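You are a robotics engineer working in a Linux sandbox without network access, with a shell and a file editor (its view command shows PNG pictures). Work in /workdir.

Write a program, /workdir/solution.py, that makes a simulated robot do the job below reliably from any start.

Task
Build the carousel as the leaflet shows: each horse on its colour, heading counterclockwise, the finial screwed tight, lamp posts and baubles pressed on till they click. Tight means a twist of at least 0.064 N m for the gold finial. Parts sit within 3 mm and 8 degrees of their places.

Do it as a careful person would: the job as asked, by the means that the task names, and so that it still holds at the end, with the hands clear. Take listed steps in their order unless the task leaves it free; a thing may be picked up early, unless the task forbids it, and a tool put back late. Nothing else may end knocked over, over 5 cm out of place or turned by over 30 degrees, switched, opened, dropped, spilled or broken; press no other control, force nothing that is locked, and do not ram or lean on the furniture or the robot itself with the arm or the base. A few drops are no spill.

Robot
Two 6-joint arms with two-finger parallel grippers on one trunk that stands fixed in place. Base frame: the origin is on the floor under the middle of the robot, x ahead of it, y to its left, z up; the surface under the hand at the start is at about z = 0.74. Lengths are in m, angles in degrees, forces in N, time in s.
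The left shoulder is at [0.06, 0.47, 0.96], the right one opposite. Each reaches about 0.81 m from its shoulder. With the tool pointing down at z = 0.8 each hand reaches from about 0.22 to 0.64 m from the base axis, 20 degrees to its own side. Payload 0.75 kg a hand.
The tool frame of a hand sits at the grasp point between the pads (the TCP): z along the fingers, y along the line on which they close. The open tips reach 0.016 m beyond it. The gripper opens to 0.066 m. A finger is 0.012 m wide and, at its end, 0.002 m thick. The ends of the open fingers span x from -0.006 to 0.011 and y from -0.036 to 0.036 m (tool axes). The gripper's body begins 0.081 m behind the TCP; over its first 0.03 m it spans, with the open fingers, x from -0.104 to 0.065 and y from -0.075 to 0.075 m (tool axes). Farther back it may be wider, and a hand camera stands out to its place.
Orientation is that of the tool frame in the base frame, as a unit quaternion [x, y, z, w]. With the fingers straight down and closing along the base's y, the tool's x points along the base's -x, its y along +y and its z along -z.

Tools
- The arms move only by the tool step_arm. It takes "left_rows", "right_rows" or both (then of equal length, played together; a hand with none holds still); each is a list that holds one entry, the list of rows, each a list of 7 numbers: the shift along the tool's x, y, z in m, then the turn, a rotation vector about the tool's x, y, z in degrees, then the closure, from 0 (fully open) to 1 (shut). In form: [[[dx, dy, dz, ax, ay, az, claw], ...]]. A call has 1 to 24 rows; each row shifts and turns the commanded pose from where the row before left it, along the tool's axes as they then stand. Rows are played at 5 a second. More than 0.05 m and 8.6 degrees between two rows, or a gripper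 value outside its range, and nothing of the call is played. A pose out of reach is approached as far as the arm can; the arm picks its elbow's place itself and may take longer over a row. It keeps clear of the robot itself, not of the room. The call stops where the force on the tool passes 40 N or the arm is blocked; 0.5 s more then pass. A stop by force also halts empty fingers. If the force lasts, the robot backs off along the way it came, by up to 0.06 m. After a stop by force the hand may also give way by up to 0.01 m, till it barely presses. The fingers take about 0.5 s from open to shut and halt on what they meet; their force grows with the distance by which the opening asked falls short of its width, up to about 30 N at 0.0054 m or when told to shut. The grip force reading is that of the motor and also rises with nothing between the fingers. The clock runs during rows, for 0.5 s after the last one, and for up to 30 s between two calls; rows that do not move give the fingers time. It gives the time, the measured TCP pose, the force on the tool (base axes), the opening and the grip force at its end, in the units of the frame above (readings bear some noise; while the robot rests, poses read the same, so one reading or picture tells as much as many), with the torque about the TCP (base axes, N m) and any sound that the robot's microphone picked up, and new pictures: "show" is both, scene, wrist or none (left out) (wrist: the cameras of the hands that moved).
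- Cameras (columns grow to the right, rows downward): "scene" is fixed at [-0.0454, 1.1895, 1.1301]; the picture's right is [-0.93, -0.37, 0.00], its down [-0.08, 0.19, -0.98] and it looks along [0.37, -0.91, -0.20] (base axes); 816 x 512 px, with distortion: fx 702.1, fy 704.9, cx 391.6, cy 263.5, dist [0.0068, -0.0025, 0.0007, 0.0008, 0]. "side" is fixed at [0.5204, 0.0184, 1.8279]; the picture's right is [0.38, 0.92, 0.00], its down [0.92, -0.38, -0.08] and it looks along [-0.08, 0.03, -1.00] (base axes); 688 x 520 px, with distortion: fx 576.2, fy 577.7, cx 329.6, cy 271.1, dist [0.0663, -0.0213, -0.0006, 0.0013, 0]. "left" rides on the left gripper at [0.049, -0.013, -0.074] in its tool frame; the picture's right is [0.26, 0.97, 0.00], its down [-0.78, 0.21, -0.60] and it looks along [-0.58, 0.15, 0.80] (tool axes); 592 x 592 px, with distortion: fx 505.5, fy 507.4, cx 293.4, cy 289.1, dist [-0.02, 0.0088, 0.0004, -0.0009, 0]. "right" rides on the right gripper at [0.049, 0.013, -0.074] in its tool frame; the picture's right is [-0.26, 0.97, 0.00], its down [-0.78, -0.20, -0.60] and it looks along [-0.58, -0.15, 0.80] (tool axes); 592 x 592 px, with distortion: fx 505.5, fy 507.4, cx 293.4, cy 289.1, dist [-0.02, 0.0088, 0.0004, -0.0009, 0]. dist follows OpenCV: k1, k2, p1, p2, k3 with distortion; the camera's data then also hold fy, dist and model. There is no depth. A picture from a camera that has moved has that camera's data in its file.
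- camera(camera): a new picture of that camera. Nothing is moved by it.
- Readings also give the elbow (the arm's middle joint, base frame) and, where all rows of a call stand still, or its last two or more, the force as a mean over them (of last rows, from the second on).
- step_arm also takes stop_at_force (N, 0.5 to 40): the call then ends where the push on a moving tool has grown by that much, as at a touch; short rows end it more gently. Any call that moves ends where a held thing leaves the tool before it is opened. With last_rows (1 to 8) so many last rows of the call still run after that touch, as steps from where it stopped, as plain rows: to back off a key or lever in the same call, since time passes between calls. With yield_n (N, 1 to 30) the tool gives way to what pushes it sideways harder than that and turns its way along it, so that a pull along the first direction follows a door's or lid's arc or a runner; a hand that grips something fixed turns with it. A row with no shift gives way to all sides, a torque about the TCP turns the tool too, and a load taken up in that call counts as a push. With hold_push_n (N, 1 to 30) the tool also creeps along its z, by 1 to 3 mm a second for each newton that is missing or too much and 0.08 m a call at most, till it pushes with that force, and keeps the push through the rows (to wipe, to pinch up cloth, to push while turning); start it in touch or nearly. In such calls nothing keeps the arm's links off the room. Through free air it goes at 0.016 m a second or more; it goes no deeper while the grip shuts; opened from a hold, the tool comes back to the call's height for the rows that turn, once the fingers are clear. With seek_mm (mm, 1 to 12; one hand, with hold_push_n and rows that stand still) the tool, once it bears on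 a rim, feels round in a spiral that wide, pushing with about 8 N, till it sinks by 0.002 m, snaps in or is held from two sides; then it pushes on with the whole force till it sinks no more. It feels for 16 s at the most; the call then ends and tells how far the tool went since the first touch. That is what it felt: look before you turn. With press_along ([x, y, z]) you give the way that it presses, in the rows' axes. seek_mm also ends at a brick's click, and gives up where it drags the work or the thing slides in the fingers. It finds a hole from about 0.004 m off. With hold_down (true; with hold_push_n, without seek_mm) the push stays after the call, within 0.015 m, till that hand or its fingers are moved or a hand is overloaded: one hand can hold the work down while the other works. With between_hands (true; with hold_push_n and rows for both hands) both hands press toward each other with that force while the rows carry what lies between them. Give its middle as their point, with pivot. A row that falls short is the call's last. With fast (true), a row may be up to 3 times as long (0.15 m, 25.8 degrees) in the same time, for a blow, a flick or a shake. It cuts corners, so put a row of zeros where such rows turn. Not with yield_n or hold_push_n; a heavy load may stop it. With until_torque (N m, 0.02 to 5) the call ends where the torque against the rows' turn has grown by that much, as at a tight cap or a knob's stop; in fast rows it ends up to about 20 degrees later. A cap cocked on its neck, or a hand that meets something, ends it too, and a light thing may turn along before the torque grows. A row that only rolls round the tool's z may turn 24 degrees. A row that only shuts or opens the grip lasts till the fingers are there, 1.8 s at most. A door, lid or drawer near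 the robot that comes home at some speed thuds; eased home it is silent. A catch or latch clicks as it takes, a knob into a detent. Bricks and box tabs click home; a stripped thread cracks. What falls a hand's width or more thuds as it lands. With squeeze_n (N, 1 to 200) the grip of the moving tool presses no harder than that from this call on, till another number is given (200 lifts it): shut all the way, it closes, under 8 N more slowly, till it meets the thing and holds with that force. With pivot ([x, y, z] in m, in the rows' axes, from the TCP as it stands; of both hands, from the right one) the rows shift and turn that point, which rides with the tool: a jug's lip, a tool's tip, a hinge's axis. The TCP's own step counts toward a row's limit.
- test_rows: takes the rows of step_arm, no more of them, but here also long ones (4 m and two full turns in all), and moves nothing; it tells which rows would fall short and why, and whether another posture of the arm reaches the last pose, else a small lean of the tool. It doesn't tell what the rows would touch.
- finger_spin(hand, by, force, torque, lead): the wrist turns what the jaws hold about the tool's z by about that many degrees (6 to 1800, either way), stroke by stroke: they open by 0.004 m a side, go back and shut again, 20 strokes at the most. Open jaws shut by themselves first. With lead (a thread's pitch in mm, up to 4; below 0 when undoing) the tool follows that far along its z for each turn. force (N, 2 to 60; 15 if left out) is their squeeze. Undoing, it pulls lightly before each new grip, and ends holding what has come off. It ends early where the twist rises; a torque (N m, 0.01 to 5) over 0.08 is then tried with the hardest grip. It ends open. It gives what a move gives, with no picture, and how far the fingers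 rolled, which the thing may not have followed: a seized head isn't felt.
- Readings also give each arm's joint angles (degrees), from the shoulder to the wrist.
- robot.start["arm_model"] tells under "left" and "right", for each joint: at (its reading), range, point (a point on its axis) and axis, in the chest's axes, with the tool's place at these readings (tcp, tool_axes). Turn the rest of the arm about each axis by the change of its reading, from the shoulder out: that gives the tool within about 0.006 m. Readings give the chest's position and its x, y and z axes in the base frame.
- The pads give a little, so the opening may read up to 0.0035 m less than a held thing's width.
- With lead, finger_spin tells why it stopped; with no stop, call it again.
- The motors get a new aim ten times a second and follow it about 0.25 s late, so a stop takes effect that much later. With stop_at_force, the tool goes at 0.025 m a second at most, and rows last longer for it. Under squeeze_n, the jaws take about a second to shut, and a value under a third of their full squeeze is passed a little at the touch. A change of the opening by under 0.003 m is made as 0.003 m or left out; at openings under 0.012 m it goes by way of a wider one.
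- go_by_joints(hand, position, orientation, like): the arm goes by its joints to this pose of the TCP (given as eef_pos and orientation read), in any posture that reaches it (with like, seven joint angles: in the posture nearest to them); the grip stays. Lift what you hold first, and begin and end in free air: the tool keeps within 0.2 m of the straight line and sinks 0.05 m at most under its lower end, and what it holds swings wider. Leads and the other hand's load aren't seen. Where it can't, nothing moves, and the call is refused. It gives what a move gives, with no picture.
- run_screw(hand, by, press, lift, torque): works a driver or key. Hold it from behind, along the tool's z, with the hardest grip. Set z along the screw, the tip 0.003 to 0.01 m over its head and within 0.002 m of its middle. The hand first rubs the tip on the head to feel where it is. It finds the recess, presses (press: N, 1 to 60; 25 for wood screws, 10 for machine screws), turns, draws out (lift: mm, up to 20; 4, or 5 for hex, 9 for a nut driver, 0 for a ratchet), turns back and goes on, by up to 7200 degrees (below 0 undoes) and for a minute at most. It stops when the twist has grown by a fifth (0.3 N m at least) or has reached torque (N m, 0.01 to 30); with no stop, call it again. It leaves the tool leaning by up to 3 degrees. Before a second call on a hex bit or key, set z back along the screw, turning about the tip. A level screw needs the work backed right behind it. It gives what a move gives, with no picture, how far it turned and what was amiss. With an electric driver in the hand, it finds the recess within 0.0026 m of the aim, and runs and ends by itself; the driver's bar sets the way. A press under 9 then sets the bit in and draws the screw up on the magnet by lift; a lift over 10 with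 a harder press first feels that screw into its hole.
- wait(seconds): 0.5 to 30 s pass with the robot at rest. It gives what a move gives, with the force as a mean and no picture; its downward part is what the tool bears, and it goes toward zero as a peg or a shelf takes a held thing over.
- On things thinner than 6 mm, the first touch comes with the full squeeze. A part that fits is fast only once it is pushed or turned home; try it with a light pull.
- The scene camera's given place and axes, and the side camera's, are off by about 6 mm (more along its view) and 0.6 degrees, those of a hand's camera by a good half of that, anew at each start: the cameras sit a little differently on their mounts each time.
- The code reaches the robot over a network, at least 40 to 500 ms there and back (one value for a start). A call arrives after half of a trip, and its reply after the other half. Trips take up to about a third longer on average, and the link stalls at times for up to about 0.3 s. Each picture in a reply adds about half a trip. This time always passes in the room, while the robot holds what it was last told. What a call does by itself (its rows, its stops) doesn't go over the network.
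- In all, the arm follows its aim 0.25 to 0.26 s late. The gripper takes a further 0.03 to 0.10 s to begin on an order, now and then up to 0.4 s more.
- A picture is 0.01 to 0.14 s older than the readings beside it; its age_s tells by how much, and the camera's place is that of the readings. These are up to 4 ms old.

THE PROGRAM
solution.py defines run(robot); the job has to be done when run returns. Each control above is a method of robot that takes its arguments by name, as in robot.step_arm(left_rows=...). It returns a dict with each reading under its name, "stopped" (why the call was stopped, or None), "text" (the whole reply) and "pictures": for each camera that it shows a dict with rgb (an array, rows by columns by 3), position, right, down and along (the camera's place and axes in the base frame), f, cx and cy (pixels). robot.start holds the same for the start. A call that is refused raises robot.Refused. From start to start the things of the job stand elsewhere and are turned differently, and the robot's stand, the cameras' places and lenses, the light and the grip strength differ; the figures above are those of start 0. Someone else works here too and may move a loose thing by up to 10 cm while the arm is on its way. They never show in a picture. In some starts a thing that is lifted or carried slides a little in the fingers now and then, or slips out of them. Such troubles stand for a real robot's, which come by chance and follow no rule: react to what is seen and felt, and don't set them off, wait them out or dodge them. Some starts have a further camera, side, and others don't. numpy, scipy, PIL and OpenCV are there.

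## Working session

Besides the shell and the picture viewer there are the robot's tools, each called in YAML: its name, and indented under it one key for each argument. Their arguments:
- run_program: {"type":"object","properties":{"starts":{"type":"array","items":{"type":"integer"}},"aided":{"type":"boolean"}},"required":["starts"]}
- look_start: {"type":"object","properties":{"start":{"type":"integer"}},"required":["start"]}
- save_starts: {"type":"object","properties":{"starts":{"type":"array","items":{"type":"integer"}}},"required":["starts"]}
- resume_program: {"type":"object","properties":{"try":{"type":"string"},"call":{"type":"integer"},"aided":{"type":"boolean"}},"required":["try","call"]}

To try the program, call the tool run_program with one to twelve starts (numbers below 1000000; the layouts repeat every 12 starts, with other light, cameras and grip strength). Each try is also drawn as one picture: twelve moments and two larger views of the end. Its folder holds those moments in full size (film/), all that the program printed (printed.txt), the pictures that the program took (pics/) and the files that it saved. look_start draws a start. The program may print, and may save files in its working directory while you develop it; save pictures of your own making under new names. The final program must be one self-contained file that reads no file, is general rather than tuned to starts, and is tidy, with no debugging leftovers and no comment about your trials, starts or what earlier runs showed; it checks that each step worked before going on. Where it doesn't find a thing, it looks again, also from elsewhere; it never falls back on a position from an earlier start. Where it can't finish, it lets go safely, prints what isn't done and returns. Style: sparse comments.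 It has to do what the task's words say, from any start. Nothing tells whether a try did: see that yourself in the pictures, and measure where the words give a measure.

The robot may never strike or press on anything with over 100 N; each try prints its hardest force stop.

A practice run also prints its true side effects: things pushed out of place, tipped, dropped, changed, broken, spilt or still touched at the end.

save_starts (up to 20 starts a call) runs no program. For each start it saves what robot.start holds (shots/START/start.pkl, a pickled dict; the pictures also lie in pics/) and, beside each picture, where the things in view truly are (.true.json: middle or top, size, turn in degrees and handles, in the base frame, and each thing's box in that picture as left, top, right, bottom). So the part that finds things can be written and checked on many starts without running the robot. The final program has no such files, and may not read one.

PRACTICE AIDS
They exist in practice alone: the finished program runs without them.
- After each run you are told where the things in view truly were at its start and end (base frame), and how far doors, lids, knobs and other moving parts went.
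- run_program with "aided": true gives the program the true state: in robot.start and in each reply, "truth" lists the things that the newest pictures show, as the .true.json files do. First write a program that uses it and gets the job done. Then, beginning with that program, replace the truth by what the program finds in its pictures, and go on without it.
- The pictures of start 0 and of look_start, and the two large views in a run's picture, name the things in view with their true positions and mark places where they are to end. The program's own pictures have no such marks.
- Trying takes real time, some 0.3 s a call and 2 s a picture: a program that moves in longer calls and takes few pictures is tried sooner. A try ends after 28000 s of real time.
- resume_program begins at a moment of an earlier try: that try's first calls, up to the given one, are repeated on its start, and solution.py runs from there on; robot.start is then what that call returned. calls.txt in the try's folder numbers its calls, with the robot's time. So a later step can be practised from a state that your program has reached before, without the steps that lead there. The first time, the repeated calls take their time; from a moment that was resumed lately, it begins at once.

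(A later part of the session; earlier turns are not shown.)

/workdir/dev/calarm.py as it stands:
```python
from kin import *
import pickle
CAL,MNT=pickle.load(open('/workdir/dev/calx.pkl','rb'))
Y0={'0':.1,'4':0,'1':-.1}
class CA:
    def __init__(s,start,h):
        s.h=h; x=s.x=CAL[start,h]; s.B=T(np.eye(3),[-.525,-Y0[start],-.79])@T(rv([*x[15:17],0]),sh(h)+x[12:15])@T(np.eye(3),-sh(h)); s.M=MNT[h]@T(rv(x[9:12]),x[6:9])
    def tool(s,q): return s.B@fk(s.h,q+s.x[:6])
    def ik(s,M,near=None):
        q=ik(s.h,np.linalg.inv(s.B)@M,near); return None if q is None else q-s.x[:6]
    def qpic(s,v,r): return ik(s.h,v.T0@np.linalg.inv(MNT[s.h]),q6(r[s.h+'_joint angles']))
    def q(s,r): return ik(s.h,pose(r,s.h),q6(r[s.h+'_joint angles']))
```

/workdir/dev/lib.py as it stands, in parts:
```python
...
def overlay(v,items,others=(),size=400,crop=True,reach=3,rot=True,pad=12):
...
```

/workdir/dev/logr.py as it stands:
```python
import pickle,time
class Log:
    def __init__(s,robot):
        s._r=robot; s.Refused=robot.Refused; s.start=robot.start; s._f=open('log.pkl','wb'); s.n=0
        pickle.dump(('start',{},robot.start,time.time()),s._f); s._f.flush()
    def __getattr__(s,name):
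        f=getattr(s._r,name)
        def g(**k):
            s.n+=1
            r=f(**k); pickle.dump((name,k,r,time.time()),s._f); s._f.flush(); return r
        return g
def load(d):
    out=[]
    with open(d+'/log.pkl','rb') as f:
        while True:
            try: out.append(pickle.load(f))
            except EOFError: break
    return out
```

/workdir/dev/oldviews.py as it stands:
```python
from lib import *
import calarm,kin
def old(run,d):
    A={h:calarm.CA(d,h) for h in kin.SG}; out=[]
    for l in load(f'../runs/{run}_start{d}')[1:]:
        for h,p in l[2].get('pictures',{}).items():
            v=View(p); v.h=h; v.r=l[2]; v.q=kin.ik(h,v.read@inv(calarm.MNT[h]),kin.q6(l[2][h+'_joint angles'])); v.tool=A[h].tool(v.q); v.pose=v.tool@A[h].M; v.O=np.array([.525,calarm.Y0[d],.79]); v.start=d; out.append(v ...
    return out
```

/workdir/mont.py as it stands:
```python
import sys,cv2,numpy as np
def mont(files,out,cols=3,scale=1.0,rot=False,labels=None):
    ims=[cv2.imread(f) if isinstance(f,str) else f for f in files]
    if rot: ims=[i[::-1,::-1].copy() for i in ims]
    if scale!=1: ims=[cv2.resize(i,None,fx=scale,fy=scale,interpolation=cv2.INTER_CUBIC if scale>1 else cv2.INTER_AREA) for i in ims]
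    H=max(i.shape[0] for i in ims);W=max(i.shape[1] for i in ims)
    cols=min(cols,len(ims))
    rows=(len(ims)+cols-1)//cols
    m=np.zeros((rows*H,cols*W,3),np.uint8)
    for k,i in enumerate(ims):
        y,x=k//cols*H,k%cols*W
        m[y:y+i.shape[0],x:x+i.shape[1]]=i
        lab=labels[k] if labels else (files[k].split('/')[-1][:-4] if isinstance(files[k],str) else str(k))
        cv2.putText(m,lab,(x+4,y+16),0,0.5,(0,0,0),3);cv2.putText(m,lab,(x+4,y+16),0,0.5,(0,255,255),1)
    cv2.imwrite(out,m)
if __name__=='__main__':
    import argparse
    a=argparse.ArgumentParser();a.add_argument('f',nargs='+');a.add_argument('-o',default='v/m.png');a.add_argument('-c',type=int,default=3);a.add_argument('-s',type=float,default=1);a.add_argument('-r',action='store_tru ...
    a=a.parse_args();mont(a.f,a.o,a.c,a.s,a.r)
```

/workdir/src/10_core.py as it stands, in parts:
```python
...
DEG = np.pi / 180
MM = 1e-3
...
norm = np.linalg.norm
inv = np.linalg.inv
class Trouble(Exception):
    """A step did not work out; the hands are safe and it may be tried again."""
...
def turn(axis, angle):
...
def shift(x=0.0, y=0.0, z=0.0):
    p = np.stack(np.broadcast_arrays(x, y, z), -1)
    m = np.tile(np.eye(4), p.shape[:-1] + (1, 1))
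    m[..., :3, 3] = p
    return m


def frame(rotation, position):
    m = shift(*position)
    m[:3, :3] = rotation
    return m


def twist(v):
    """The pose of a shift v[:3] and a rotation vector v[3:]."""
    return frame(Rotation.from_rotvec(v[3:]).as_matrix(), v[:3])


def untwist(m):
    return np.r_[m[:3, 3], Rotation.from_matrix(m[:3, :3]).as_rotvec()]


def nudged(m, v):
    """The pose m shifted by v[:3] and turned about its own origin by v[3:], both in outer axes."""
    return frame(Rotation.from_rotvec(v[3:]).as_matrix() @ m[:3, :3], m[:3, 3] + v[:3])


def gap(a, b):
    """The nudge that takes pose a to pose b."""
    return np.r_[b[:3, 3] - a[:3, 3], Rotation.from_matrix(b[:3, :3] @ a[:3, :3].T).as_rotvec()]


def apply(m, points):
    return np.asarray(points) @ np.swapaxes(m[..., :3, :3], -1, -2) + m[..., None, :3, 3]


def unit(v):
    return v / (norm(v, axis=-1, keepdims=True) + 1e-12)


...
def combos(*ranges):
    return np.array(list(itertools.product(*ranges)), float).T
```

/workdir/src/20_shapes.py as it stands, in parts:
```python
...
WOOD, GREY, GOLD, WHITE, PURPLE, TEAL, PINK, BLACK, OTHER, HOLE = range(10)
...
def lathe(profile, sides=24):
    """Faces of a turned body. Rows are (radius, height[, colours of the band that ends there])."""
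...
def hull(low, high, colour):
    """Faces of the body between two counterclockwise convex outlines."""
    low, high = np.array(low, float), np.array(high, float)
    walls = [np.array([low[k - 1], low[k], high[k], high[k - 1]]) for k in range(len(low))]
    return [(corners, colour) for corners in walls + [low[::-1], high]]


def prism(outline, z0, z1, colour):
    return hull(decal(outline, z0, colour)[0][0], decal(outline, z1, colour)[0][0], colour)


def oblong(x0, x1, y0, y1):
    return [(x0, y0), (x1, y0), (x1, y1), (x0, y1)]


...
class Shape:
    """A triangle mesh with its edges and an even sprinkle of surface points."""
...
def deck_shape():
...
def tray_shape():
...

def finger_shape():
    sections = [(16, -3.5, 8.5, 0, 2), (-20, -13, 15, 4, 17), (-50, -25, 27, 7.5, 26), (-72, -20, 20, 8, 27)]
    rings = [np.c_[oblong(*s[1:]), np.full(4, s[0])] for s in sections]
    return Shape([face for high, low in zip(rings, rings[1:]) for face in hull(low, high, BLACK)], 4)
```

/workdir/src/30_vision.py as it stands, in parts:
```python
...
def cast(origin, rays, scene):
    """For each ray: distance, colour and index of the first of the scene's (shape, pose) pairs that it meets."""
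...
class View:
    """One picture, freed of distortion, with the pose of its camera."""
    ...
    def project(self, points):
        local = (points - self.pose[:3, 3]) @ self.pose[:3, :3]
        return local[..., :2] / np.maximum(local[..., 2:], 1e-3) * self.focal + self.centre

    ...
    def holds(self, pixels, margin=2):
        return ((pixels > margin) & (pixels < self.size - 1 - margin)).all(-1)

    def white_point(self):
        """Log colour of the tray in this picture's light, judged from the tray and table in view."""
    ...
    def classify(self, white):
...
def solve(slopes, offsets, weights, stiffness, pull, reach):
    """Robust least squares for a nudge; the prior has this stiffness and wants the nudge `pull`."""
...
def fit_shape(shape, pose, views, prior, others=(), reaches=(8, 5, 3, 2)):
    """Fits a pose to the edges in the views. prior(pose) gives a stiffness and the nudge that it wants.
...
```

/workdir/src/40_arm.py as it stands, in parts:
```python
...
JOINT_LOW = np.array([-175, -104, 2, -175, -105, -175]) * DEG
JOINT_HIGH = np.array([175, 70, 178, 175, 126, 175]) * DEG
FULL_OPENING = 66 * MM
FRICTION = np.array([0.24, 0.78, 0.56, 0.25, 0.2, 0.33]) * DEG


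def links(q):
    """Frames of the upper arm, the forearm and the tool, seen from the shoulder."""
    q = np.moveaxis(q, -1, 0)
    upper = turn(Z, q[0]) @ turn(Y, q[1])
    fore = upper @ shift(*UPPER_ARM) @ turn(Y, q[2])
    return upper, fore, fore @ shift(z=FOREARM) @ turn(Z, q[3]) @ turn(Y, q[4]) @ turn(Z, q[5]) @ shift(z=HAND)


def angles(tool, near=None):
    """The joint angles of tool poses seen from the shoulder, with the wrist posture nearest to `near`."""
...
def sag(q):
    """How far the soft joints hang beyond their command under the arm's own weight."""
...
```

```bash
cd /workdir/dev; cat > t3.py <<'EOF'
from lib import *
Y0={0:.1,2:.1,7:.1,1:-.1,3:-.1,10:-.1,11:-.1}
ims=[]
for s in range(12):
    st=pickle.load(open(f'../shots/{s}/start.pkl','rb')); v=View(st['pictures']['side']); v.pose=shift(-.525,-Y0.get(s,0),-.79)@v.read
    gx,gy=np.meshgrid(np.arange(.4,-.36,-.0025),np.arange(.65,-.65,-.0025),indexing='ij')
    uv=v.project(np.dstack([gx,gy,gx*0-.05])); im=cv2.remap(v.rgb,np.float32(uv),None,cv2.INTER_LINEAR)[...,::-1].copy()
    for x in (.15,.2): cv2.line(im,(0,int((.4-x)/.0025)),(40,int((.4-x)/.0025)),(0,0,255))
    ims.append(im)
mont(ims,'../v/m.png',3,1)
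EOF
python3 t3.py
```

```text
(no output)
```

View /workdir/v/m.png

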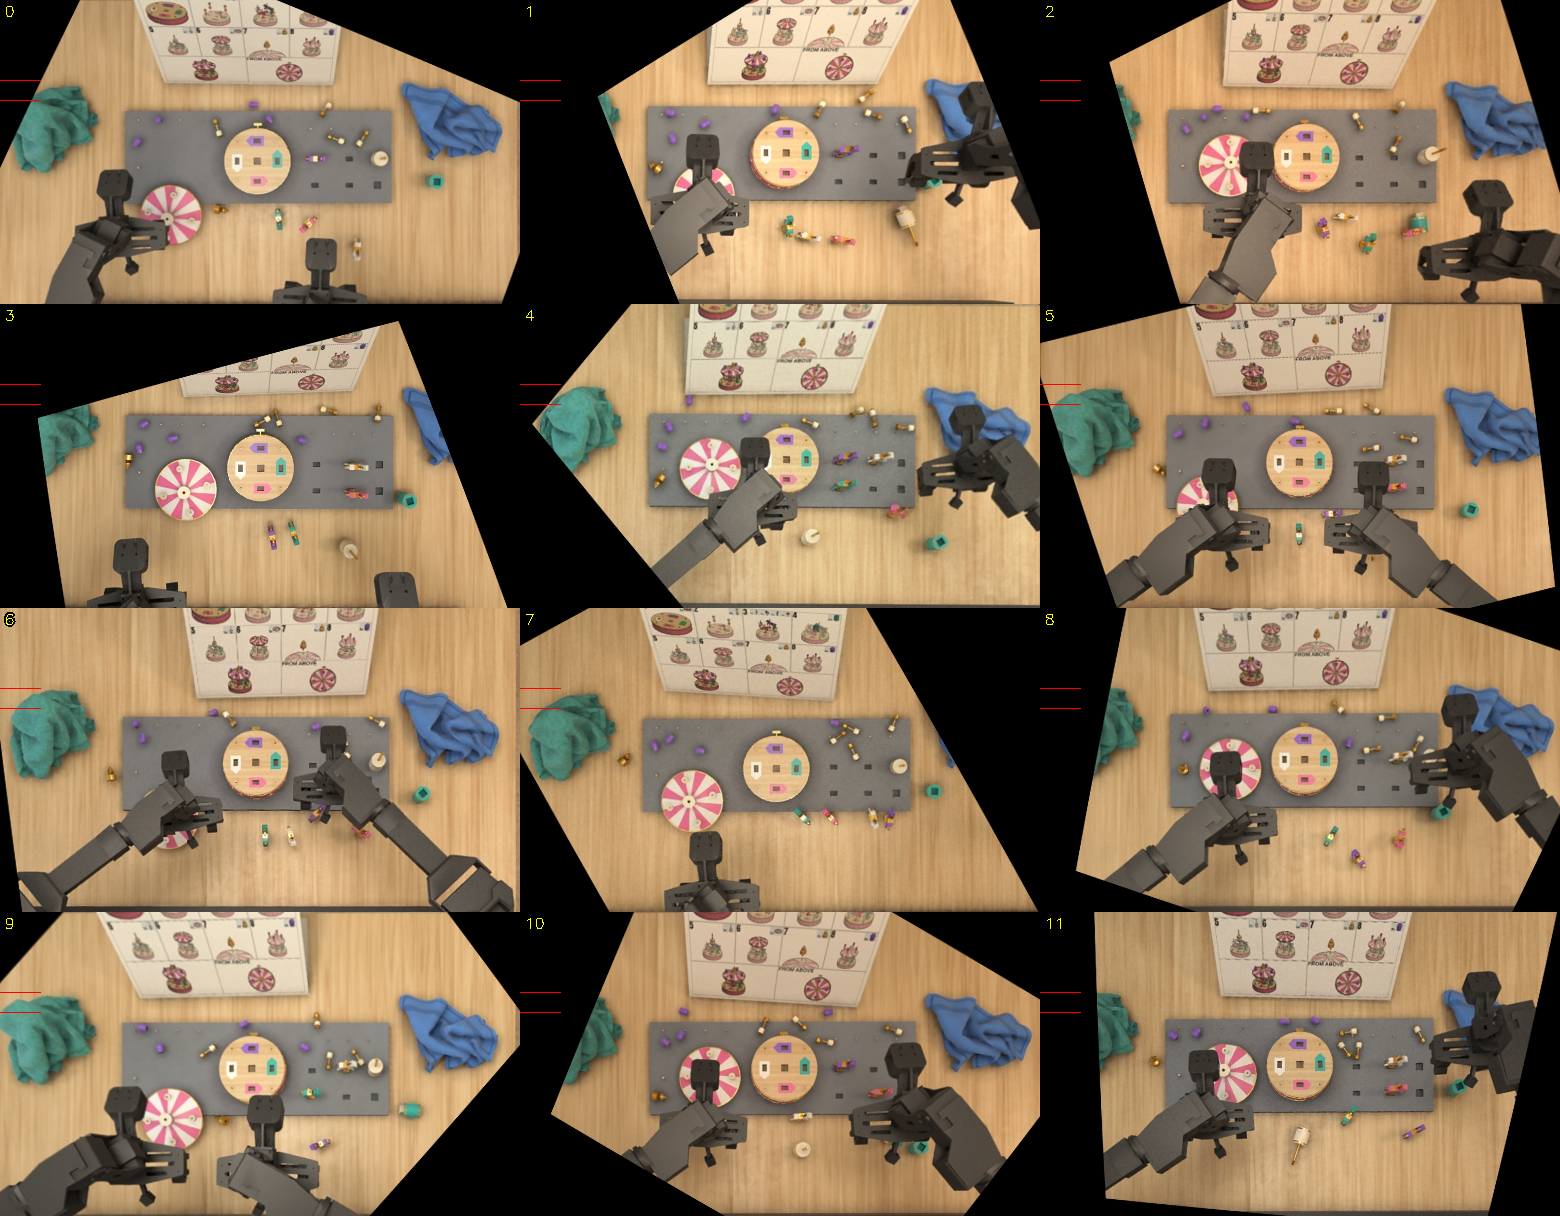

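```bash
cd /workdir
python3 - <<'EOF'
s=open('src/40_arm.py').read()
s=s.replace('FRICTION = np.array([0.24, 0.78, 0.56, 0.25, 0.2, 0.33]) * DEG\n','''FRICTION = np.array([0.26, 0.85, 0.42, 0.15, 0.18, 0.3]) * DEG
COMPLIANCE = np.array([0.6, 0.47, 0.4, 0.8, 0.55, 2.8]) * DEG
PARKED = np.array([0, -17, 110, 0, 85, 0]) * DEG
WORKPLACE = shift(0.52, 0, 0.79)
# Spread of the joint zeros, of the camera on its bracket and of the shoulder's place beside the deck.
ERROR_SPREAD = np.r_[[2.5 * DEG] * 6, [3.5 * MM] * 3, [0.4 * DEG] * 3, 0.05, 0.05, 0.012, 0.7 * DEG, 0.7 * DEG, 3 * DEG]
READING_SPREAD = np.r_[[0.15 * MM] * 3, [0.045 * DEG] * 3]
''')
s+='''

def jacobian(q, point):
    """Shift and turn of a point on the tool (in tool axes) per radian of each joint."""
    poses = links(q + 1e-6 * np.eye(7, 6, -1))[2] @ shift(*point)
    return np.array([gap(poses[0], pose) for pose in poses[1:]]).T / 1e-6


def strain(q):
    """A cost for awkward postures, infinite where the arm cannot work."""
    room = np.minimum(q - JOINT_LOW, JOINT_HIGH - q).min(-1) / DEG
    bend, pitch = q[..., 2] / DEG, np.abs(q[..., 4]) / DEG
    cost = sum(np.clip((soft - value) / (soft - hard), 0, None) ** 2 + np.where(value < hard, np.inf, 0)
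               for value, hard, soft in ((room, 5, 14), (bend, 29, 48), (pitch, 13, 26)))
    return cost + np.where(np.abs(q[..., 0]) > 100 * DEG, np.inf, 0)


class Arm:
    """One arm: its calibration against the deck and its moves. Joint angles q are as read."""

    def __init__(self, robot, side):
        self.robot, self.side = robot, side
        sign = 1 if side == "right" else -1
        self.signs = np.array([sign, 1, 1, sign, 1, sign])
        self.shoulder = shift(*np.add(robot.start["chest position"], robot.start["arm_model"][side]["point"][1]))
        self.note(robot.start)
        self.aim, self.bias, self.claw = self.q - sag(self.q), np.zeros(6), 0.0
        self.bracket = inv(self.shoulder @ links(self.q)[2]) @ View(robot.start["pictures"][side]).read
        self.stand = inv(WORKPLACE) @ self.shoulder
        self.errors, self.sightings = np.zeros(18), []
        self.part, self.hold = None, None

    def note(self, reply):
        def read(name):
            return np.array(reply[f"{self.side}_{name}"], float)

        tool = frame(Rotation.from_quat(read("orientation")).as_matrix(), read("eef_pos"))
        self.q = angles(inv(self.shoulder) @ tool, np.delete(read("joint angles"), 2) * DEG * self.signs)
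        self.wrench, self.opening = np.r_[read("contact_force"), read("moment")], float(read("opening"))
        self.reply = reply

    @property
    def base(self):
        return self.stand @ twist(self.errors[12:])

    @property
    def mount(self):
        return self.bracket @ twist(self.errors[6:12])

    def tool(self, q=None):
        return self.base @ links((self.q if q is None else q) + self.errors[:6])[2]

    def joints(self, tool, near=None):
        return angles(inv(self.base) @ tool, near) - self.errors[:6]

    def cameras(self, q, errors):
        return self.stand @ twist(errors[12:]) @ links(q + errors[:6])[2] @ self.bracket @ twist(errors[6:12])

    def calibrate(self, q, camera, firmness):
        """Takes in one more measured camera pose and fits the arm's errors to all of them."""
        spread = inv(firmness) + np.diag(READING_SPREAD ** 2)
        self.sightings.append((q, camera, np.linalg.cholesky(inv(spread)).T))
        qs, cameras, weights = (np.array(v) for v in zip(*self.sightings))

        def misses(errors):
            return (weights @ gap(cameras, self.cameras(qs, errors))[..., None])[..., 0]

        trust = np.ones(len(qs))
        for _ in range(5):
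            now = misses(self.errors)
            slopes = np.stack([misses(self.errors + step) - now for step in 1e-5 * np.diag(ERROR_SPREAD)], -1) / 1e-5
            slopes, now = (slopes * trust[:, None, None]).reshape(-1, 18), (now * trust[:, None]).ravel()
            self.errors = self.errors - ERROR_SPREAD * np.linalg.solve(
                slopes.T @ slopes + np.eye(18), slopes.T @ now + self.errors / ERROR_SPREAD)
            trust = 1 / np.sqrt(1 + (misses(self.errors) ** 2).sum(1) / 40)
        return norm(misses(self.errors)[-1])

    def swing(self, q):
        """Goes by the joints, straight to this posture."""
        aim = q - sag(q) + FRICTION * np.clip((q - self.q) / FRICTION, -1, 1)
        tool = self.shoulder @ links(aim)[2]
        try:
            self.note(self.robot.go_by_joints(hand=self.side, position=tool[:3, 3].tolist(),
                                              orientation=Rotation.from_matrix(tool[:3, :3]).as_quat().tolist(),
                                              like=np.insert(aim * self.signs / DEG, 2, 0).tolist()))
        except self.robot.Refused:
            return False
        self.aim, self.bias = aim, np.zeros(6)
        self.resume()
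        return True

    def resume(self):
        """After a stop, works out from the motors' torques where the command now stands."""
        if self.reply["stopped"]:
            self.aim = self.q - sag(self.q) - COMPLIANCE * (self.wrench @ jacobian(self.q, np.zeros(3)))

    def play(self, aims, opening=None, **options):
        """Plays these commanded postures, one a row; False if the robot stopped on the way."""
        if opening is not None:
            self.claw = float(np.clip(1 - opening / FULL_OPENING, 0, 1))
        path = [self.aim]
        for aim in aims:
            step = gap(*links(np.array([path[-1], aim]))[2])
            pieces = int(max(norm(step[:3]) / 0.04, norm(step[3:]) / (7 * DEG))) + 1
            path += list(np.linspace(path[-1], aim, pieces + 1)[1:])
        tools = links(np.array(path))[2]
        rows = [[*(untwist(inv(a) @ b) / (1, 1, 1, DEG, DEG, DEG)).tolist(), self.claw] for a, b in zip(tools, tools[1:])]
        for first in range(0, len(rows), 24):
            self.note(self.robot.step_arm(**{f"{self.side}_rows": [rows[first:first + 24]]}, **options))
            self.aim = path[min(first + 24, len(rows))]
            self.resume()
            if self.reply["stopped"]:
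                return False
        return True

    def rest(self, rows=1, opening=None, **options):
        return self.play([self.aim] * rows, opening, **options)

    def course(self, tools, pace):
        """Commands that take the tool straight through these poses, allowing for sag and friction."""
        aims, start, q = [], self.tool(), self.q
        drag = np.clip((self.aim - self.bias - q + sag(q)) / FRICTION, -1, 1)
        for tool in tools:
            step = gap(start, tool)
            count = int(max(norm(step[:3]) / pace, norm(step[3:]) / (5 * DEG))) + 1
            for share in np.arange(1, count + 1) / count:
                before, q = q, self.joints(nudged(start, step * share), q)
                drag = np.clip(drag + (q - before) / (0.06 * DEG), -1, 1)
                aims.append(q - sag(q) + FRICTION * drag + self.bias)
            start = tool
        return aims

    def glide(self, *tools, pace=0.02, **options):
        return self.play(self.course(tools, pace), **options)

    def settle(self, tool, heading, tolerance, point=(0, 0, 0), tries=6):
        """Comes to rest with a point of the tool true across the heading.

        Each try runs every joint the same way, so that its friction acts alike and can be allowed for."""
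        q = self.joints(tool, self.q)
        run_up = q - self.joints(shift(*-4 * MM * heading) @ tool, q)
        way = np.where(run_up < 0, -1, 1)
        run_up = way * np.maximum(np.abs(run_up), 0.3 * DEG)
        for attempt in range(tries):
            aim = q - sag(q) + self.bias
            back, ahead = aim - run_up - way * FRICTION, aim + way * FRICTION
            if not self.play([back, back, ahead - run_up / 2, ahead]):
                return False
            miss = (apply(self.tool(), [point]) - apply(tool, [point]))[0]
            if norm(np.cross(miss, heading)) < tolerance * (1 + attempt / 6) and abs(miss @ heading) < 3 * tolerance:
                return True
            self.bias = self.bias + (q - self.q) * max(0.5, 1 - attempt / 4)
        return False

    def give(self, force, point):
        """The change of command that makes a point of the tool push with this force."""
        return COMPLIANCE * (force @ self.base[:3, :3] @ jacobian(self.q + self.errors[:6], point)[:3])

    def fingers(self):
        """Both fingers as (shape, pose) pairs."""
        return [(FINGER, self.tool() @ turn(Z, 0) @ shift(y=self.opening / 2)),
                (FINGER_MATE, self.tool() @ shift(y=-self.opening / 2))]

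    def look(self):
        self.rest(show="wrist")
        view = View(self.reply["pictures"][self.side])
        view.arm, view.q, view.pose, view.screens = self, self.q, self.tool() @ self.mount, self.fingers()
        return view
'''
s=s.replace("self.tool() @ turn(Z, 0) @ shift(y=self.opening / 2)","self.tool() @ shift(y=self.opening / 2)")
open('src/40_arm.py','w').write(s)
s=open('src/10_core.py').read()
s=s.replace('''    return np.r_[b[:3, 3] - a[:3, 3], Rotation.from_matrix(b[:3, :3] @ a[:3, :3].T).as_rotvec()]''','''    rotation = Rotation.from_matrix(b[..., :3, :3] @ np.swapaxes(a[..., :3, :3], -1, -2))
    return np.concatenate([b[..., :3, 3] - a[..., :3, 3], rotation.as_rotvec()], -1)''')
open('src/10_core.py','w').write(s)
s=open('src/20_shapes.py').read()
s=s[:s.index('def finger_shape')]+'''def finger_shape(side):
    """A finger in tool axes, shut; side is +1 or -1 for the one on that side of y."""
    sections = [(16, -3.5, 8.5, 0, 2), (-20, -13, 15, 4, 17), (-50, -25, 27, 7.5, 26), (-72, -20, 20, 8, 27)]
    rings = [np.c_[oblong(x0, x1, *sorted((side * y0, side * y1))), np.full(4, z)] for z, x0, x1, y0, y1 in sections]
    return Shape([face for high, low in zip(rings, rings[1:]) for face in hull(low, high, BLACK)], 4)


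DECK, TRAY, FINGER, FINGER_MATE = deck_shape(), tray_shape(), finger_shape(1), finger_shape(-1)
'''
open('src/20_shapes.py','w').write(s)
EOF
cd dev; cat > t4.py <<'EOF'
from oldviews import *
V=old('005','4'); print(len(V)); ims=[]
for v in [V[i] for i in (0,3,6,8,9,12,15,17)]:
    v.classify([4.9,4.85,4.8]); o=v.r[v.h+'_opening']; print(v.h,o)
    ims.append(overlay(v,[(FINGER,v.tool@shift(y=o/2)),(FINGER_MATE,v.tool@shift(y=-o/2))],crop=False,size=400))
mont(ims,'../v/m.png',4)
EOF
python3 t4.py
```

```text
Traceback (most recent call last):
  File "/workdir/dev/t4.py", line 2, in <module>
    V=old('005','4'); print(len(V)); ims=[]
  File "/workdir/dev/oldviews.py", line 7, in old
    v=View(p); v.h=h; v.r=l[2]; v.q=kin.ik(h,v.read@inv(calarm.MNT[h]),kin.q6(l[2][h+'_joint angles'])); v.tool=A[h].tool(v.q); v.pose=v.tool@A[h].M; v.O=np.array([.525,calarm.Y0[d],.79]); v.start=d; out.append(v)
                                                                              ~~~~^^^^^^^^^^^^^^^^^^^
KeyError: 'right_joint angles'
```

View /workdir/v/m.png

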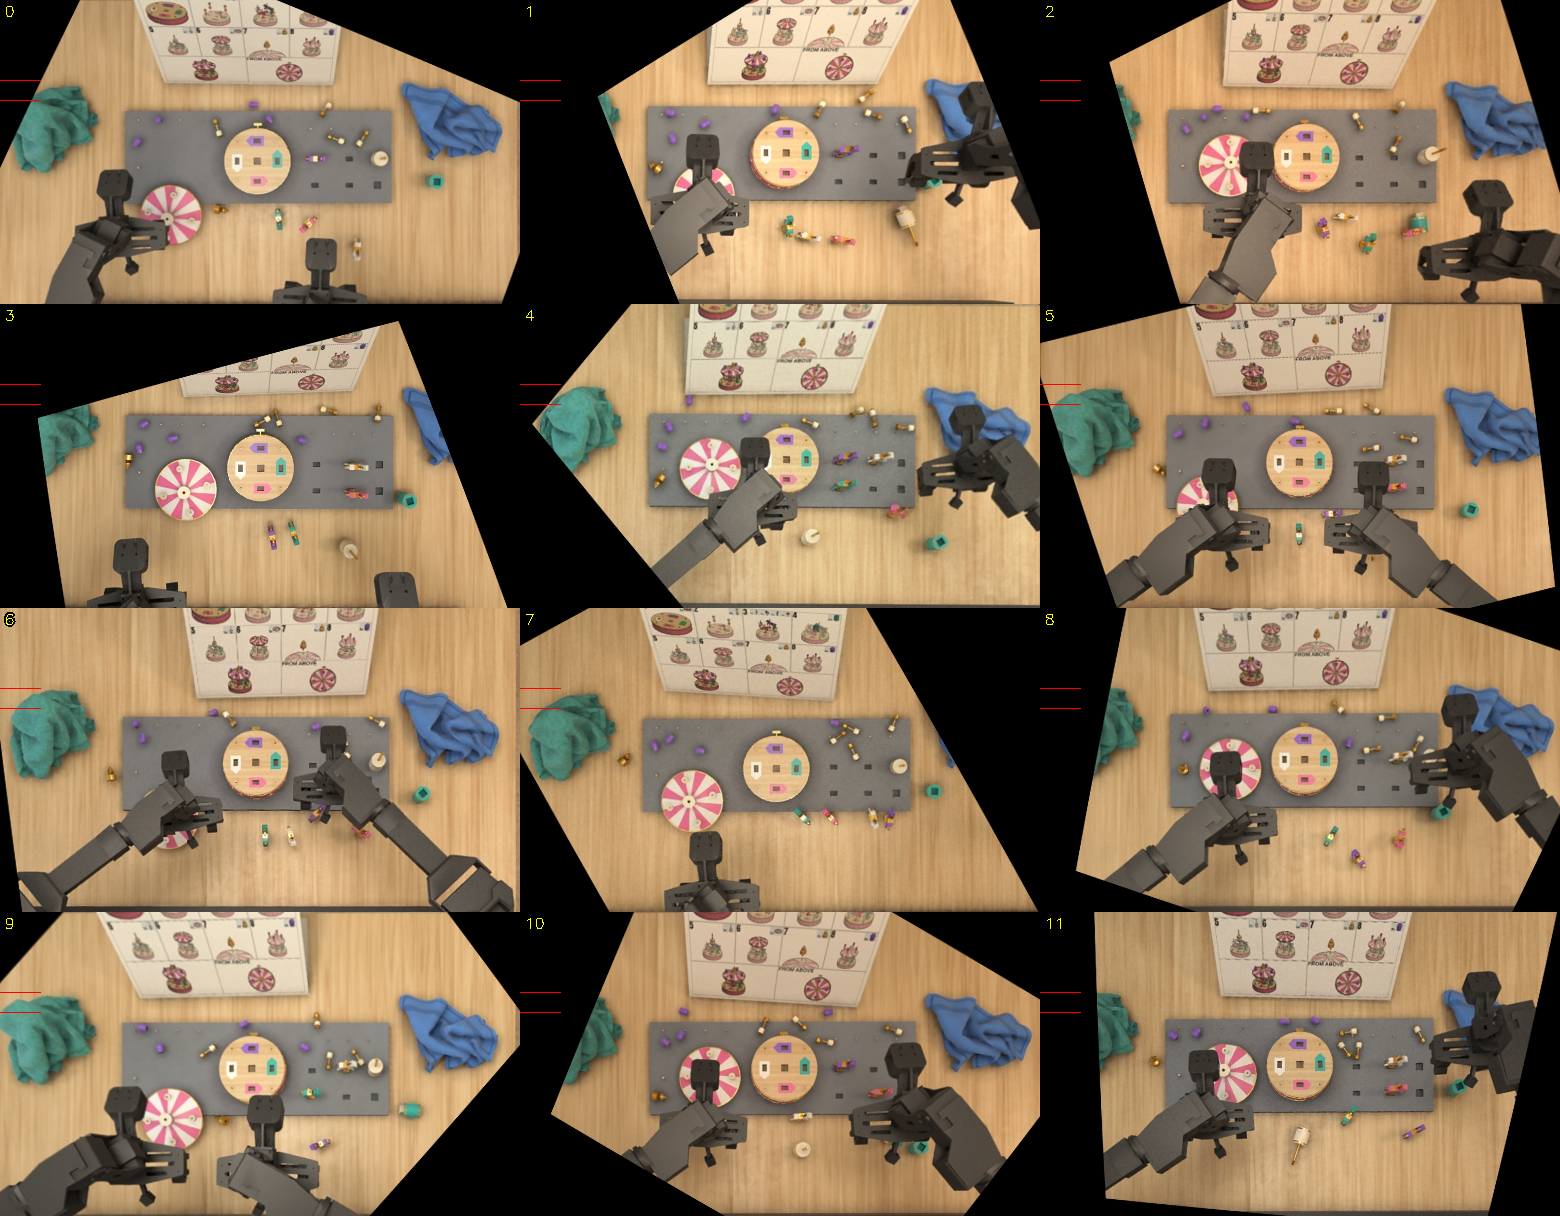

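```bash
cd /workdir/dev; rm -f ../v/m.png; sed -i "s/        for h,p in l\[2\].get('pictures',{}).items():/        for h,p in (l[2].get('pictures',{}).items() if 'time_s' in l[2] else ()):/" oldviews.py; python3 t4.py
```

```text
20
left 0.0661
left 0.0331
left 0.0129
left 0.0
left 0.0661
right 0.0429
right 0.0171
right 0.0061
```

View /workdir/v/m.png

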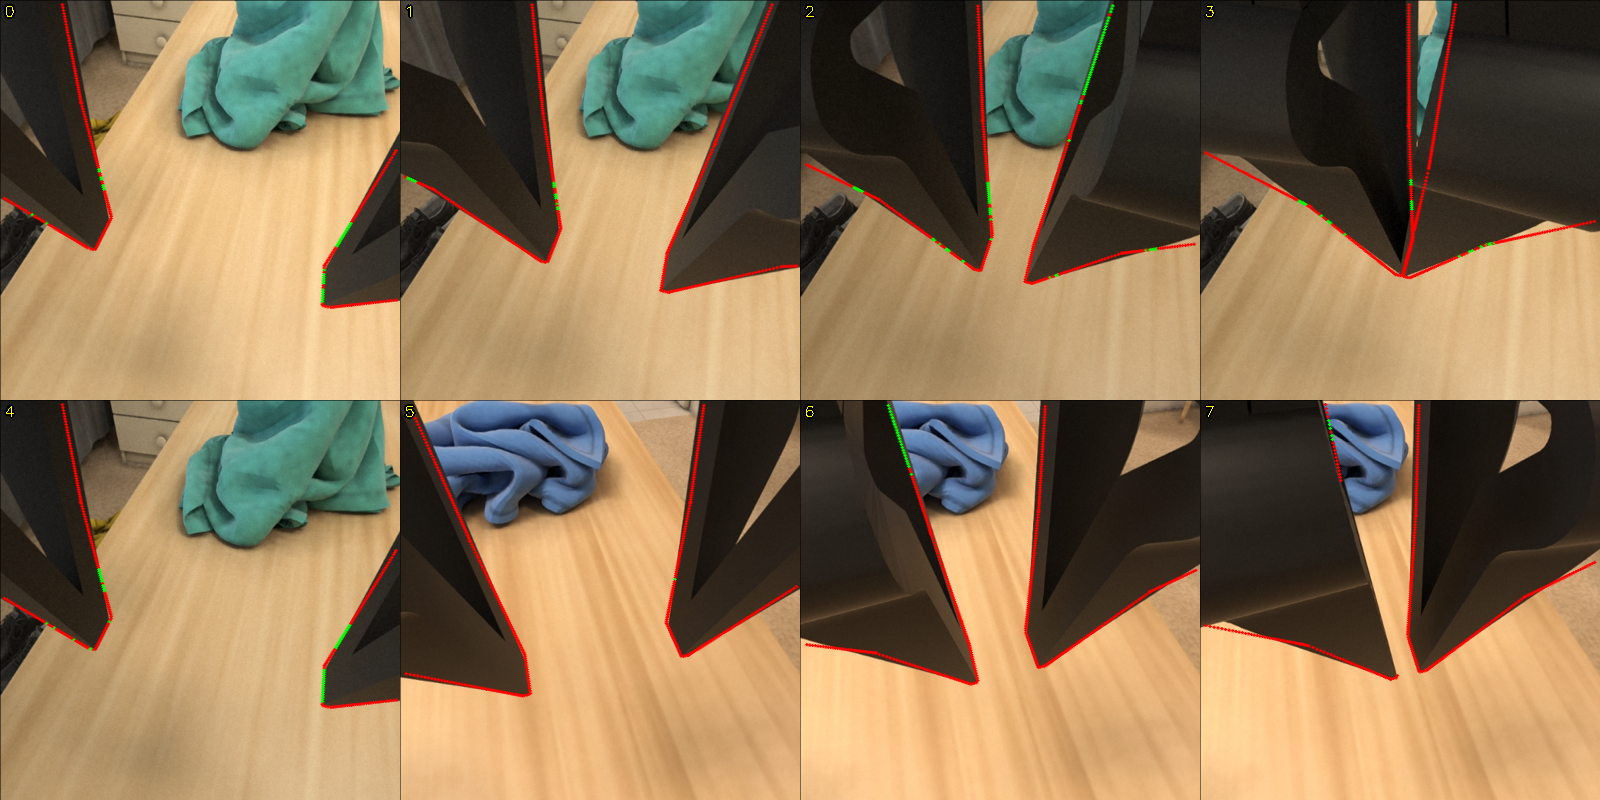

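```bash
cd /workdir; cat > src/50_room.py <<'EOF'

# ---------------------------------------------------------------- room to move

CELL = 1.5 * MM
CORNER = np.array([-0.45, -0.8])
FLOOR_PLAN = CORNER + CELL * np.moveaxis(np.mgrid[:600, :1068], 0, -1)


def hand_points():
    """Points on a fingertip, on the rest of that finger and on the hand's body, in tool axes."""
    body = prism(oblong(-20, 22, -77, 77), -98, -72, BLACK) + prism(oblong(20, 64, -25, 25), -93, -69, BLACK)
    body += prism(oblong(-113, -65, -22, 22), -134, -98, BLACK) + prism(oblong(-65, 20, -25, 25), -130, -90, BLACK)
    body += lathe([(38, -240), (38, -130, BLACK)], 12)
    tip = np.r_[FINGER.vertices, FINGER.points]
    finger = np.r_[FINGER.vertices, Shape([(c / MM, BLACK) for c in FINGER.corners], 9).points]
    return tip[tip[:, 2] > -8 * MM], finger[finger[:, 2] <= -8 * MM], Shape(body, 15).points


TIP_POINTS, FINGER_POINTS, BODY_POINTS = hand_points()


def cells(points):
    return np.clip(((points[..., :2] - CORNER) / CELL + 0.5).astype(int), 0, np.array(FLOOR_PLAN.shape[:2]) - 1)


def stamp(heights, shape, pose):
    """Raises the height map to cover a shape."""
    points = apply(pose, np.r_[shape.points, shape.vertices])
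    np.maximum.at(heights, tuple(cells(points).T), points[:, 2])


class Terrain:
    """A height map of everything that the hands must stay clear of."""

    def __init__(self, heights, things=()):
        self.heights, self.widened = heights.copy(), {}
        for shape, pose in things:
            stamp(self.heights, shape, pose)

    def height(self, points, margin):
        size = 2 * round(margin / CELL) + 1
        if size not in self.widened:
            self.widened[size] = cv2.dilate(self.heights, cv2.getStructuringElement(cv2.MORPH_ELLIPSE, (size, size)))
        index = cells(points)
        return self.widened[size][index[..., 0], index[..., 1]]

    def headroom(self, poses, points, margin):
        """For each pose, the least height of its points over all that lies within the margin of them."""
        rooms = [np.zeros(0)]
        for first in range(0, len(poses), 400):
            placed_points = apply(np.float32(poses[first:first + 400]), np.float32(points))
            rooms.append((placed_points[..., 2] - self.height(placed_points, margin)).min(1))
        return np.concatenate(rooms)

    def clears(self, tools, opening, extra=0.0):
        """Whether the hand is free at each of these poses; extra widens its margins."""
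        free = np.ones(len(tools), bool)
        for points, margin, lift in ((TIP_POINTS, 3 * MM, 0), (FINGER_POINTS, 4.5 * MM, 2 * MM)):
            points = points + (0, opening / 2, 0)
            free[free] = self.headroom(tools[free], np.r_[points, points * (1, -1, 1)], margin + extra) > lift
        free[free] = self.headroom(tools[free], BODY_POINTS, 9 * MM + extra) > 5 * MM + extra
        return free

    def passes(self, arm, postures, margin):
        """Whether the hand and its load keep this far from everything in each posture."""
        fingers = np.r_[FINGER.vertices, FINGER_POINTS] + (0, arm.opening / 2, 0)
        points = np.r_[fingers, fingers * (1, -1, 1), BODY_POINTS]
        if arm.part:
            points = np.r_[points, apply(arm.hold, arm.part.shape.points[:300])]
        return self.headroom(arm.tool(postures), points, margin) > margin


def travel(arm, goal, terrain, margin=20 * MM):
    """Takes the arm to a posture by its joints, rising over what is in the way."""
    def blocked(a, b):
        path = np.linspace(a, b, 24)
        ends = arm.tool(np.array([a, b]))[:, :3, 3]
        from_ends = norm(arm.tool(path)[:, None, :3, 3] - ends, axis=2).min(1)
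        return (~terrain.passes(arm, path, margin) & (from_ends > margin)).any()

    def raised(q, angle):
        return q - np.array([0, 1, 0, 0, 0, 0]) * angle * DEG

    start = arm.q
    routes = [[goal]]
    for angle in (8, 16, 26):
        routes += [[raised(start, angle), goal], [raised(goal, angle), goal],
                   [raised(start, angle), raised(goal, angle), goal]]
    routes.append([raised(start, 16), (start + goal) / 2 * (1, 0, 0, 0, 0, 1) + PARKED, raised(goal, 16), goal])
    for route in routes:
        if not any(blocked(a, b) for a, b in zip([arm.q] + route, route)):
            if all(swing_far(arm, q) for q in route):
                return
    raise Trouble(f"the {arm.side} arm finds no free way")


def swing_far(arm, goal, depth=2):
    """Swings to a posture, by halves where the robot refuses the whole way."""
    return arm.swing(goal) or depth > 0 and swing_far(arm, (arm.q + goal) / 2, depth - 1) and swing_far(
        arm, goal, depth - 1)


def viewpoints(arm, target, distances, terrain, margin):
    """Postures from which the arm's camera faces the target: the postures, their lines of sight and costs."""
    azimuth, lean, spin, distance = combos(range(0, 360, 30), (8, 22, 36, 50, 64), range(0, 360, 30), distances)
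    cameras = turn(Z, azimuth * DEG) @ turn(Y, np.pi - lean * DEG) @ turn(Z, spin * DEG) @ arm.mount
    cameras[:, :3, 3] = target - cameras[:, :3, 2] * distance[:, None]
    q = arm.joints(cameras @ inv(arm.mount))
    cost = strain(q + arm.errors[:6])
    good = np.isfinite(cost)
    good[good] = terrain.passes(arm, q[good], margin)
    return q[good], cameras[good, :3, 2], cost[good]
EOF
cat > src/60_deck.py <<'EOF'

# ---------------------------------------------------------------- finding the deck

def deck_pattern(yaw, step):
    """Weights for the colours of the deck's top as seen from above, turned by yaw."""
    xy = np.moveaxis(np.mgrid[-26:27, -26:27], 0, -1).reshape(-1, 2) * step
    eye = np.array([0, 0, 2.0])
    colour = cast(eye, unit(np.c_[xy, 0 * xy[:, 0]] - eye), [(DECK, turn(Z, yaw))])[1].reshape(53, 53)
    top = (colour >= 0) & (colour != HOLE)
    return {c: np.float32((colour == c) / (colour == c).sum() - (c != WOOD) * 2 * (top & (colour != c)) / top.sum())
            for c in (WOOD, PURPLE, TEAL, PINK)}


def spot_deck(view, span, yaws, step=3 * MM):
    """Where the deck's colours fit best, as a pose, or None."""
    half = round(span / step) + 26
    xy = np.moveaxis(np.mgrid[-half:half + 1, -half:half + 1], 0, -1) * step
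    pixels = view.project(np.dstack([xy, 0 * xy[..., 0]]))
    maps = {c: np.float32(view.share(pixels, c) * view.holds(pixels)) for c in (WOOD, PURPLE, TEAL, PINK)}
    best, pose = 1.7, None
    for yaw in yaws:
        score = sum(cv2.matchTemplate(maps[c], weights, cv2.TM_CCORR) for c, weights in deck_pattern(yaw, step).items())
        if score.max() > best:
            i, j = np.unravel_index(score.argmax(), score.shape)
            best, pose = score.max(), shift(*xy[i + 26, j + 26]) @ turn(Z, yaw)
    return pose


def sight_deck(view, guess=None, others=()):
    """Measures the camera's pose against the deck and adds it to the arm's calibration."""
    start = np.eye(4) if guess is None else guess
    stiffness = np.diag(np.repeat([1 / 0.02, 1 / (4 * DEG)], 3) ** 2)
    reaches = (4, 3, 2) if guess is None else (14, 10, 7, 5, 3, 2, 2)
    pose, met, count, firmness = fit_shape(DECK, start, [view], lambda p: (stiffness, gap(p, start)), others, reaches)
    if met < 0.55 or met * count < 40:
        return None
    camera = inv(pose) @ view.pose
    lever = np.eye(6)
    lever[:3, 3:] = -np.cross(camera[:3, 3] - DECK.middle, np.eye(3))
    return camera, lever.T @ (firmness - 0.9 * stiffness) @ lever
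EOF
python3 - <<'EOF'
import re
s=open('/workdir/src/40_arm.py').read()
s=s.replace('''view.screens = self, self.q, self.tool() @ self.mount, self.fingers()
''','''view.screens = self, self.q, self.tool() @ self.mount, self.fingers()
        white = view.white_point()
        self.white = self.white if white is None else white
        view.classify(self.white)
''').replace("        self.part, self.hold = None, None\n","        self.white = np.array([4.9, 4.85, 4.8])\n        self.part, self.hold = None, None\n")
open('/workdir/src/40_arm.py','w').write(s)
EOF
cd dev; cat > t5.py <<'EOF'
from oldviews import *
print(len(TIP_POINTS),len(FINGER_POINTS),len(BODY_POINTS))
V=old('004','0')[::3]+old('004','1')[1::3]; rng=np.random.default_rng(0)
for v in V:
    true=v.pose; v.pose=shift(-.52,0,-.79)@v.read; o=v.r[v.h+'_opening']; tool=v.pose@inv(calarm.MNT[v.h]); v.screens=[(FINGER,tool@shift(y=o/2)),(FINGER_MATE,tool@shift(y=-o/2))]
    t=time.time(); w=v.white_point(); v.classify(w if w is not None else [4.9,4.85,4.8]); t1=time.time()
    g=spot_deck(v,.25,np.arange(0,360,12)*DEG); t2=time.time()
    r=g is not None and sight_deck(v,g); t3=time.time()
    print(v.h,w is not None,g is not None and untwist(g)[[0,1,5]],r and gap(true,r[0])*np.r_[[1000]*3,[1/DEG]*3],r and np.sqrt(np.diag(inv(r[1])))*np.r_[[1000]*3,[1/DEG]*3],'%.2f %.2f %.2f'%(t1-t,t2-t1,t3-t2))
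EOF
python3 t5.py
```

```text
76 116 409
left True [0.  0.1 0. ] None None 0.23 0.20 0.08
left True [0.01 0.09 0.  ] None None 0.18 0.19 0.07
left True [0.  0.1 0. ] None None 0.16 0.19 0.09
left True [0.01 0.09 0.  ] [ 0.19 -0.25  0.43 -0.01  0.07 -0.01] [0.39 0.81 0.63 0.16 0.14 0.1 ] 0.17 0.18 0.08
left True [0.01 0.09 0.  ] [ 0.01 -0.31 -0.05  0.06  0.06 -0.02] [0.35 0.63 0.56 0.15 0.13 0.09] 0.16 0.19 0.09
left True [0.01 0.09 0.  ] [ 2.63 -7.48  1.65  1.61  0.73  0.59] [0.64 0.78 0.65 0.17 0.19 0.12] 0.16 0.19 0.08
left True [0.  0.1 0. ] None None 0.17 0.19 0.08
left True [0.   0.09 0.  ] [ 0.4  -0.01  1.37  0.1   0.22  0.04] [0.45 0.81 0.66 0.17 0.16 0.1 ] 0.17 0.19 0.08
right True [-0.01  0.1   0.  ] None None 0.16 0.19 0.08
right True [0.01 0.13 0.  ] [-0.12  0.23  1.16 -0.14  0.03 -0.09] [0.93 0.68 0.93 0.18 0.18 0.12] 0.16 0.18 0.08
right True [-0.02  0.09  0.  ] None None 0.17 0.18 0.07
right True [0.01 0.12 0.  ] [ 1.41 -0.5   1.14  0.05  0.36  0.14] [0.59 1.04 0.96 0.18 0.18 0.14] 0.16 0.20 0.08
right True [0.   0.11 0.  ] None None 0.17 0.19 0.08
right True [0.01 0.11 0.  ] [ 0.79  1.37  3.68 -0.79  0.42  0.03] [0.55 0.54 0.46 0.17 0.15 0.1 ] 0.17 0.20 0.08
right True [-0.01  0.11  0.  ] [ 6.01  1.16 19.06 -2.24  2.4   0.74] [0.94 0.96 0.82 0.16 0.17 0.24] 0.17 0.20 0.08
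left True [ 0.01 -0.11  0.  ] [ 3.55 -2.81  6.98  1.02  1.02 -0.11] [0.88 0.93 1.32 0.21 0.2  0.18] 0.17 0.18 0.08
left True [ 0.01 -0.12  0.  ] None None 0.17 0.20 0.07
left True [ 0.01 -0.11  0.  ] None None 0.16 0.20 0.09
left True [ 0.01 -0.11  0.  ] None None 0.18 0.19 0.09
left True [ 0.01 -0.11  0.  ] [ 0.41 -0.5   0.99  0.11  0.13 -0.  ] [0.64 0.88 0.9  0.19 0.18 0.11] 0.17 0.19 0.08
left True [ 0.01 -0.1   0.  ] None None 0.17 0.20 0.09
left True [ 0.01 -0.11  0.  ] None None 0.17 0.20 0.07
right True [-0.   -0.11  0.  ] None None 0.17 0.20 0.08
right True [ 0.   -0.11  0.  ] [ 0.33 -0.1   0.07 -0.06  0.04  0.04] [0.51 0.77 0.76 0.18 0.15 0.11] 0.17 0.20 0.09
right True [ 0.01 -0.11  0.  ] [ 0.23 -3.1   5.47  0.07 -0.02  0.35] [0.84 0.69 0.46 0.18 0.2  0.1 ] 0.17 0.19 0.08
right True [-0.   -0.11  0.  ] [ 0.44 -0.11  0.73  0.04  0.14 -0.02] [0.66 1.01 0.72 0.22 0.19 0.09] 0.18 0.19 0.08
right True [ 0.   -0.11  0.  ] [ 0.14  0.08 -0.06 -0.02  0.01 -0.02] [0.37 0.76 0.65 0.16 0.14 0.11] 0.17 0.19 0.09
right True [-0.  -0.1  0. ] [ 3.79 -6.92 -1.12  1.41  0.75  0.33] [1.28 0.94 1.02 0.23 0.28 0.12] 0.17 0.20 0.08
right True [-0.  -0.1  0. ] [ 3.43 -6.31  0.04  1.4   0.78  0.28] [0.91 0.78 0.76 0.2  0.22 0.11] 0.18 0.20 0.08
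right True [ 0.   -0.11  0.  ] [ 0.09  0.32  0.63 -0.08  0.    0.01] [0.78 0.51 0.7  0.18 0.16 0.11] 0.17 0.20 0.09
```

```bash
cd /workdir/dev; rm -f ../v/m.png; cat > t6.py <<'EOF'
from oldviews import *
V=old('004','0')[::3]+old('004','1')[1::3]; ims=[]
for v in [V[i] for i in (0,5,14,27)]:
    true=v.pose; o=v.r[v.h+'_opening']; v.screens=[(FINGER,v.tool@shift(y=o/2)),(FINGER_MATE,v.tool@shift(y=-o/2))]
    w=v.white_point(); v.classify(w)
    ims.append(overlay(v,[(DECK,np.eye(4))],size=500))
    print(fit_shape(DECK,np.eye(4),[v],lambda p:(np.eye(6),np.zeros(6)),(),(2,))[1:3])
    v.pose=shift(-.52,0,-.79)@v.read; g=spot_deck(v,.25,np.arange(0,360,12)*DEG); tool=v.pose@inv(calarm.MNT[v.h]); v.screens=[(FINGER,tool@shift(y=o/2)),(FINGER_MATE,tool@shift(y=-o/2))]
    ims.append(overlay(v,[(DECK,g)],size=500))
mont(ims[::2]+ims[1::2],'../v/m.png',4,.8)
EOF
python3 t6.py
```

```text
(np.float64(0.5333474992403157), 576)
(np.float64(0.5785709229689768), 616)
(np.float64(0.5032457428826367), 560)
(np.float64(0.5529593341092713), 550)
```

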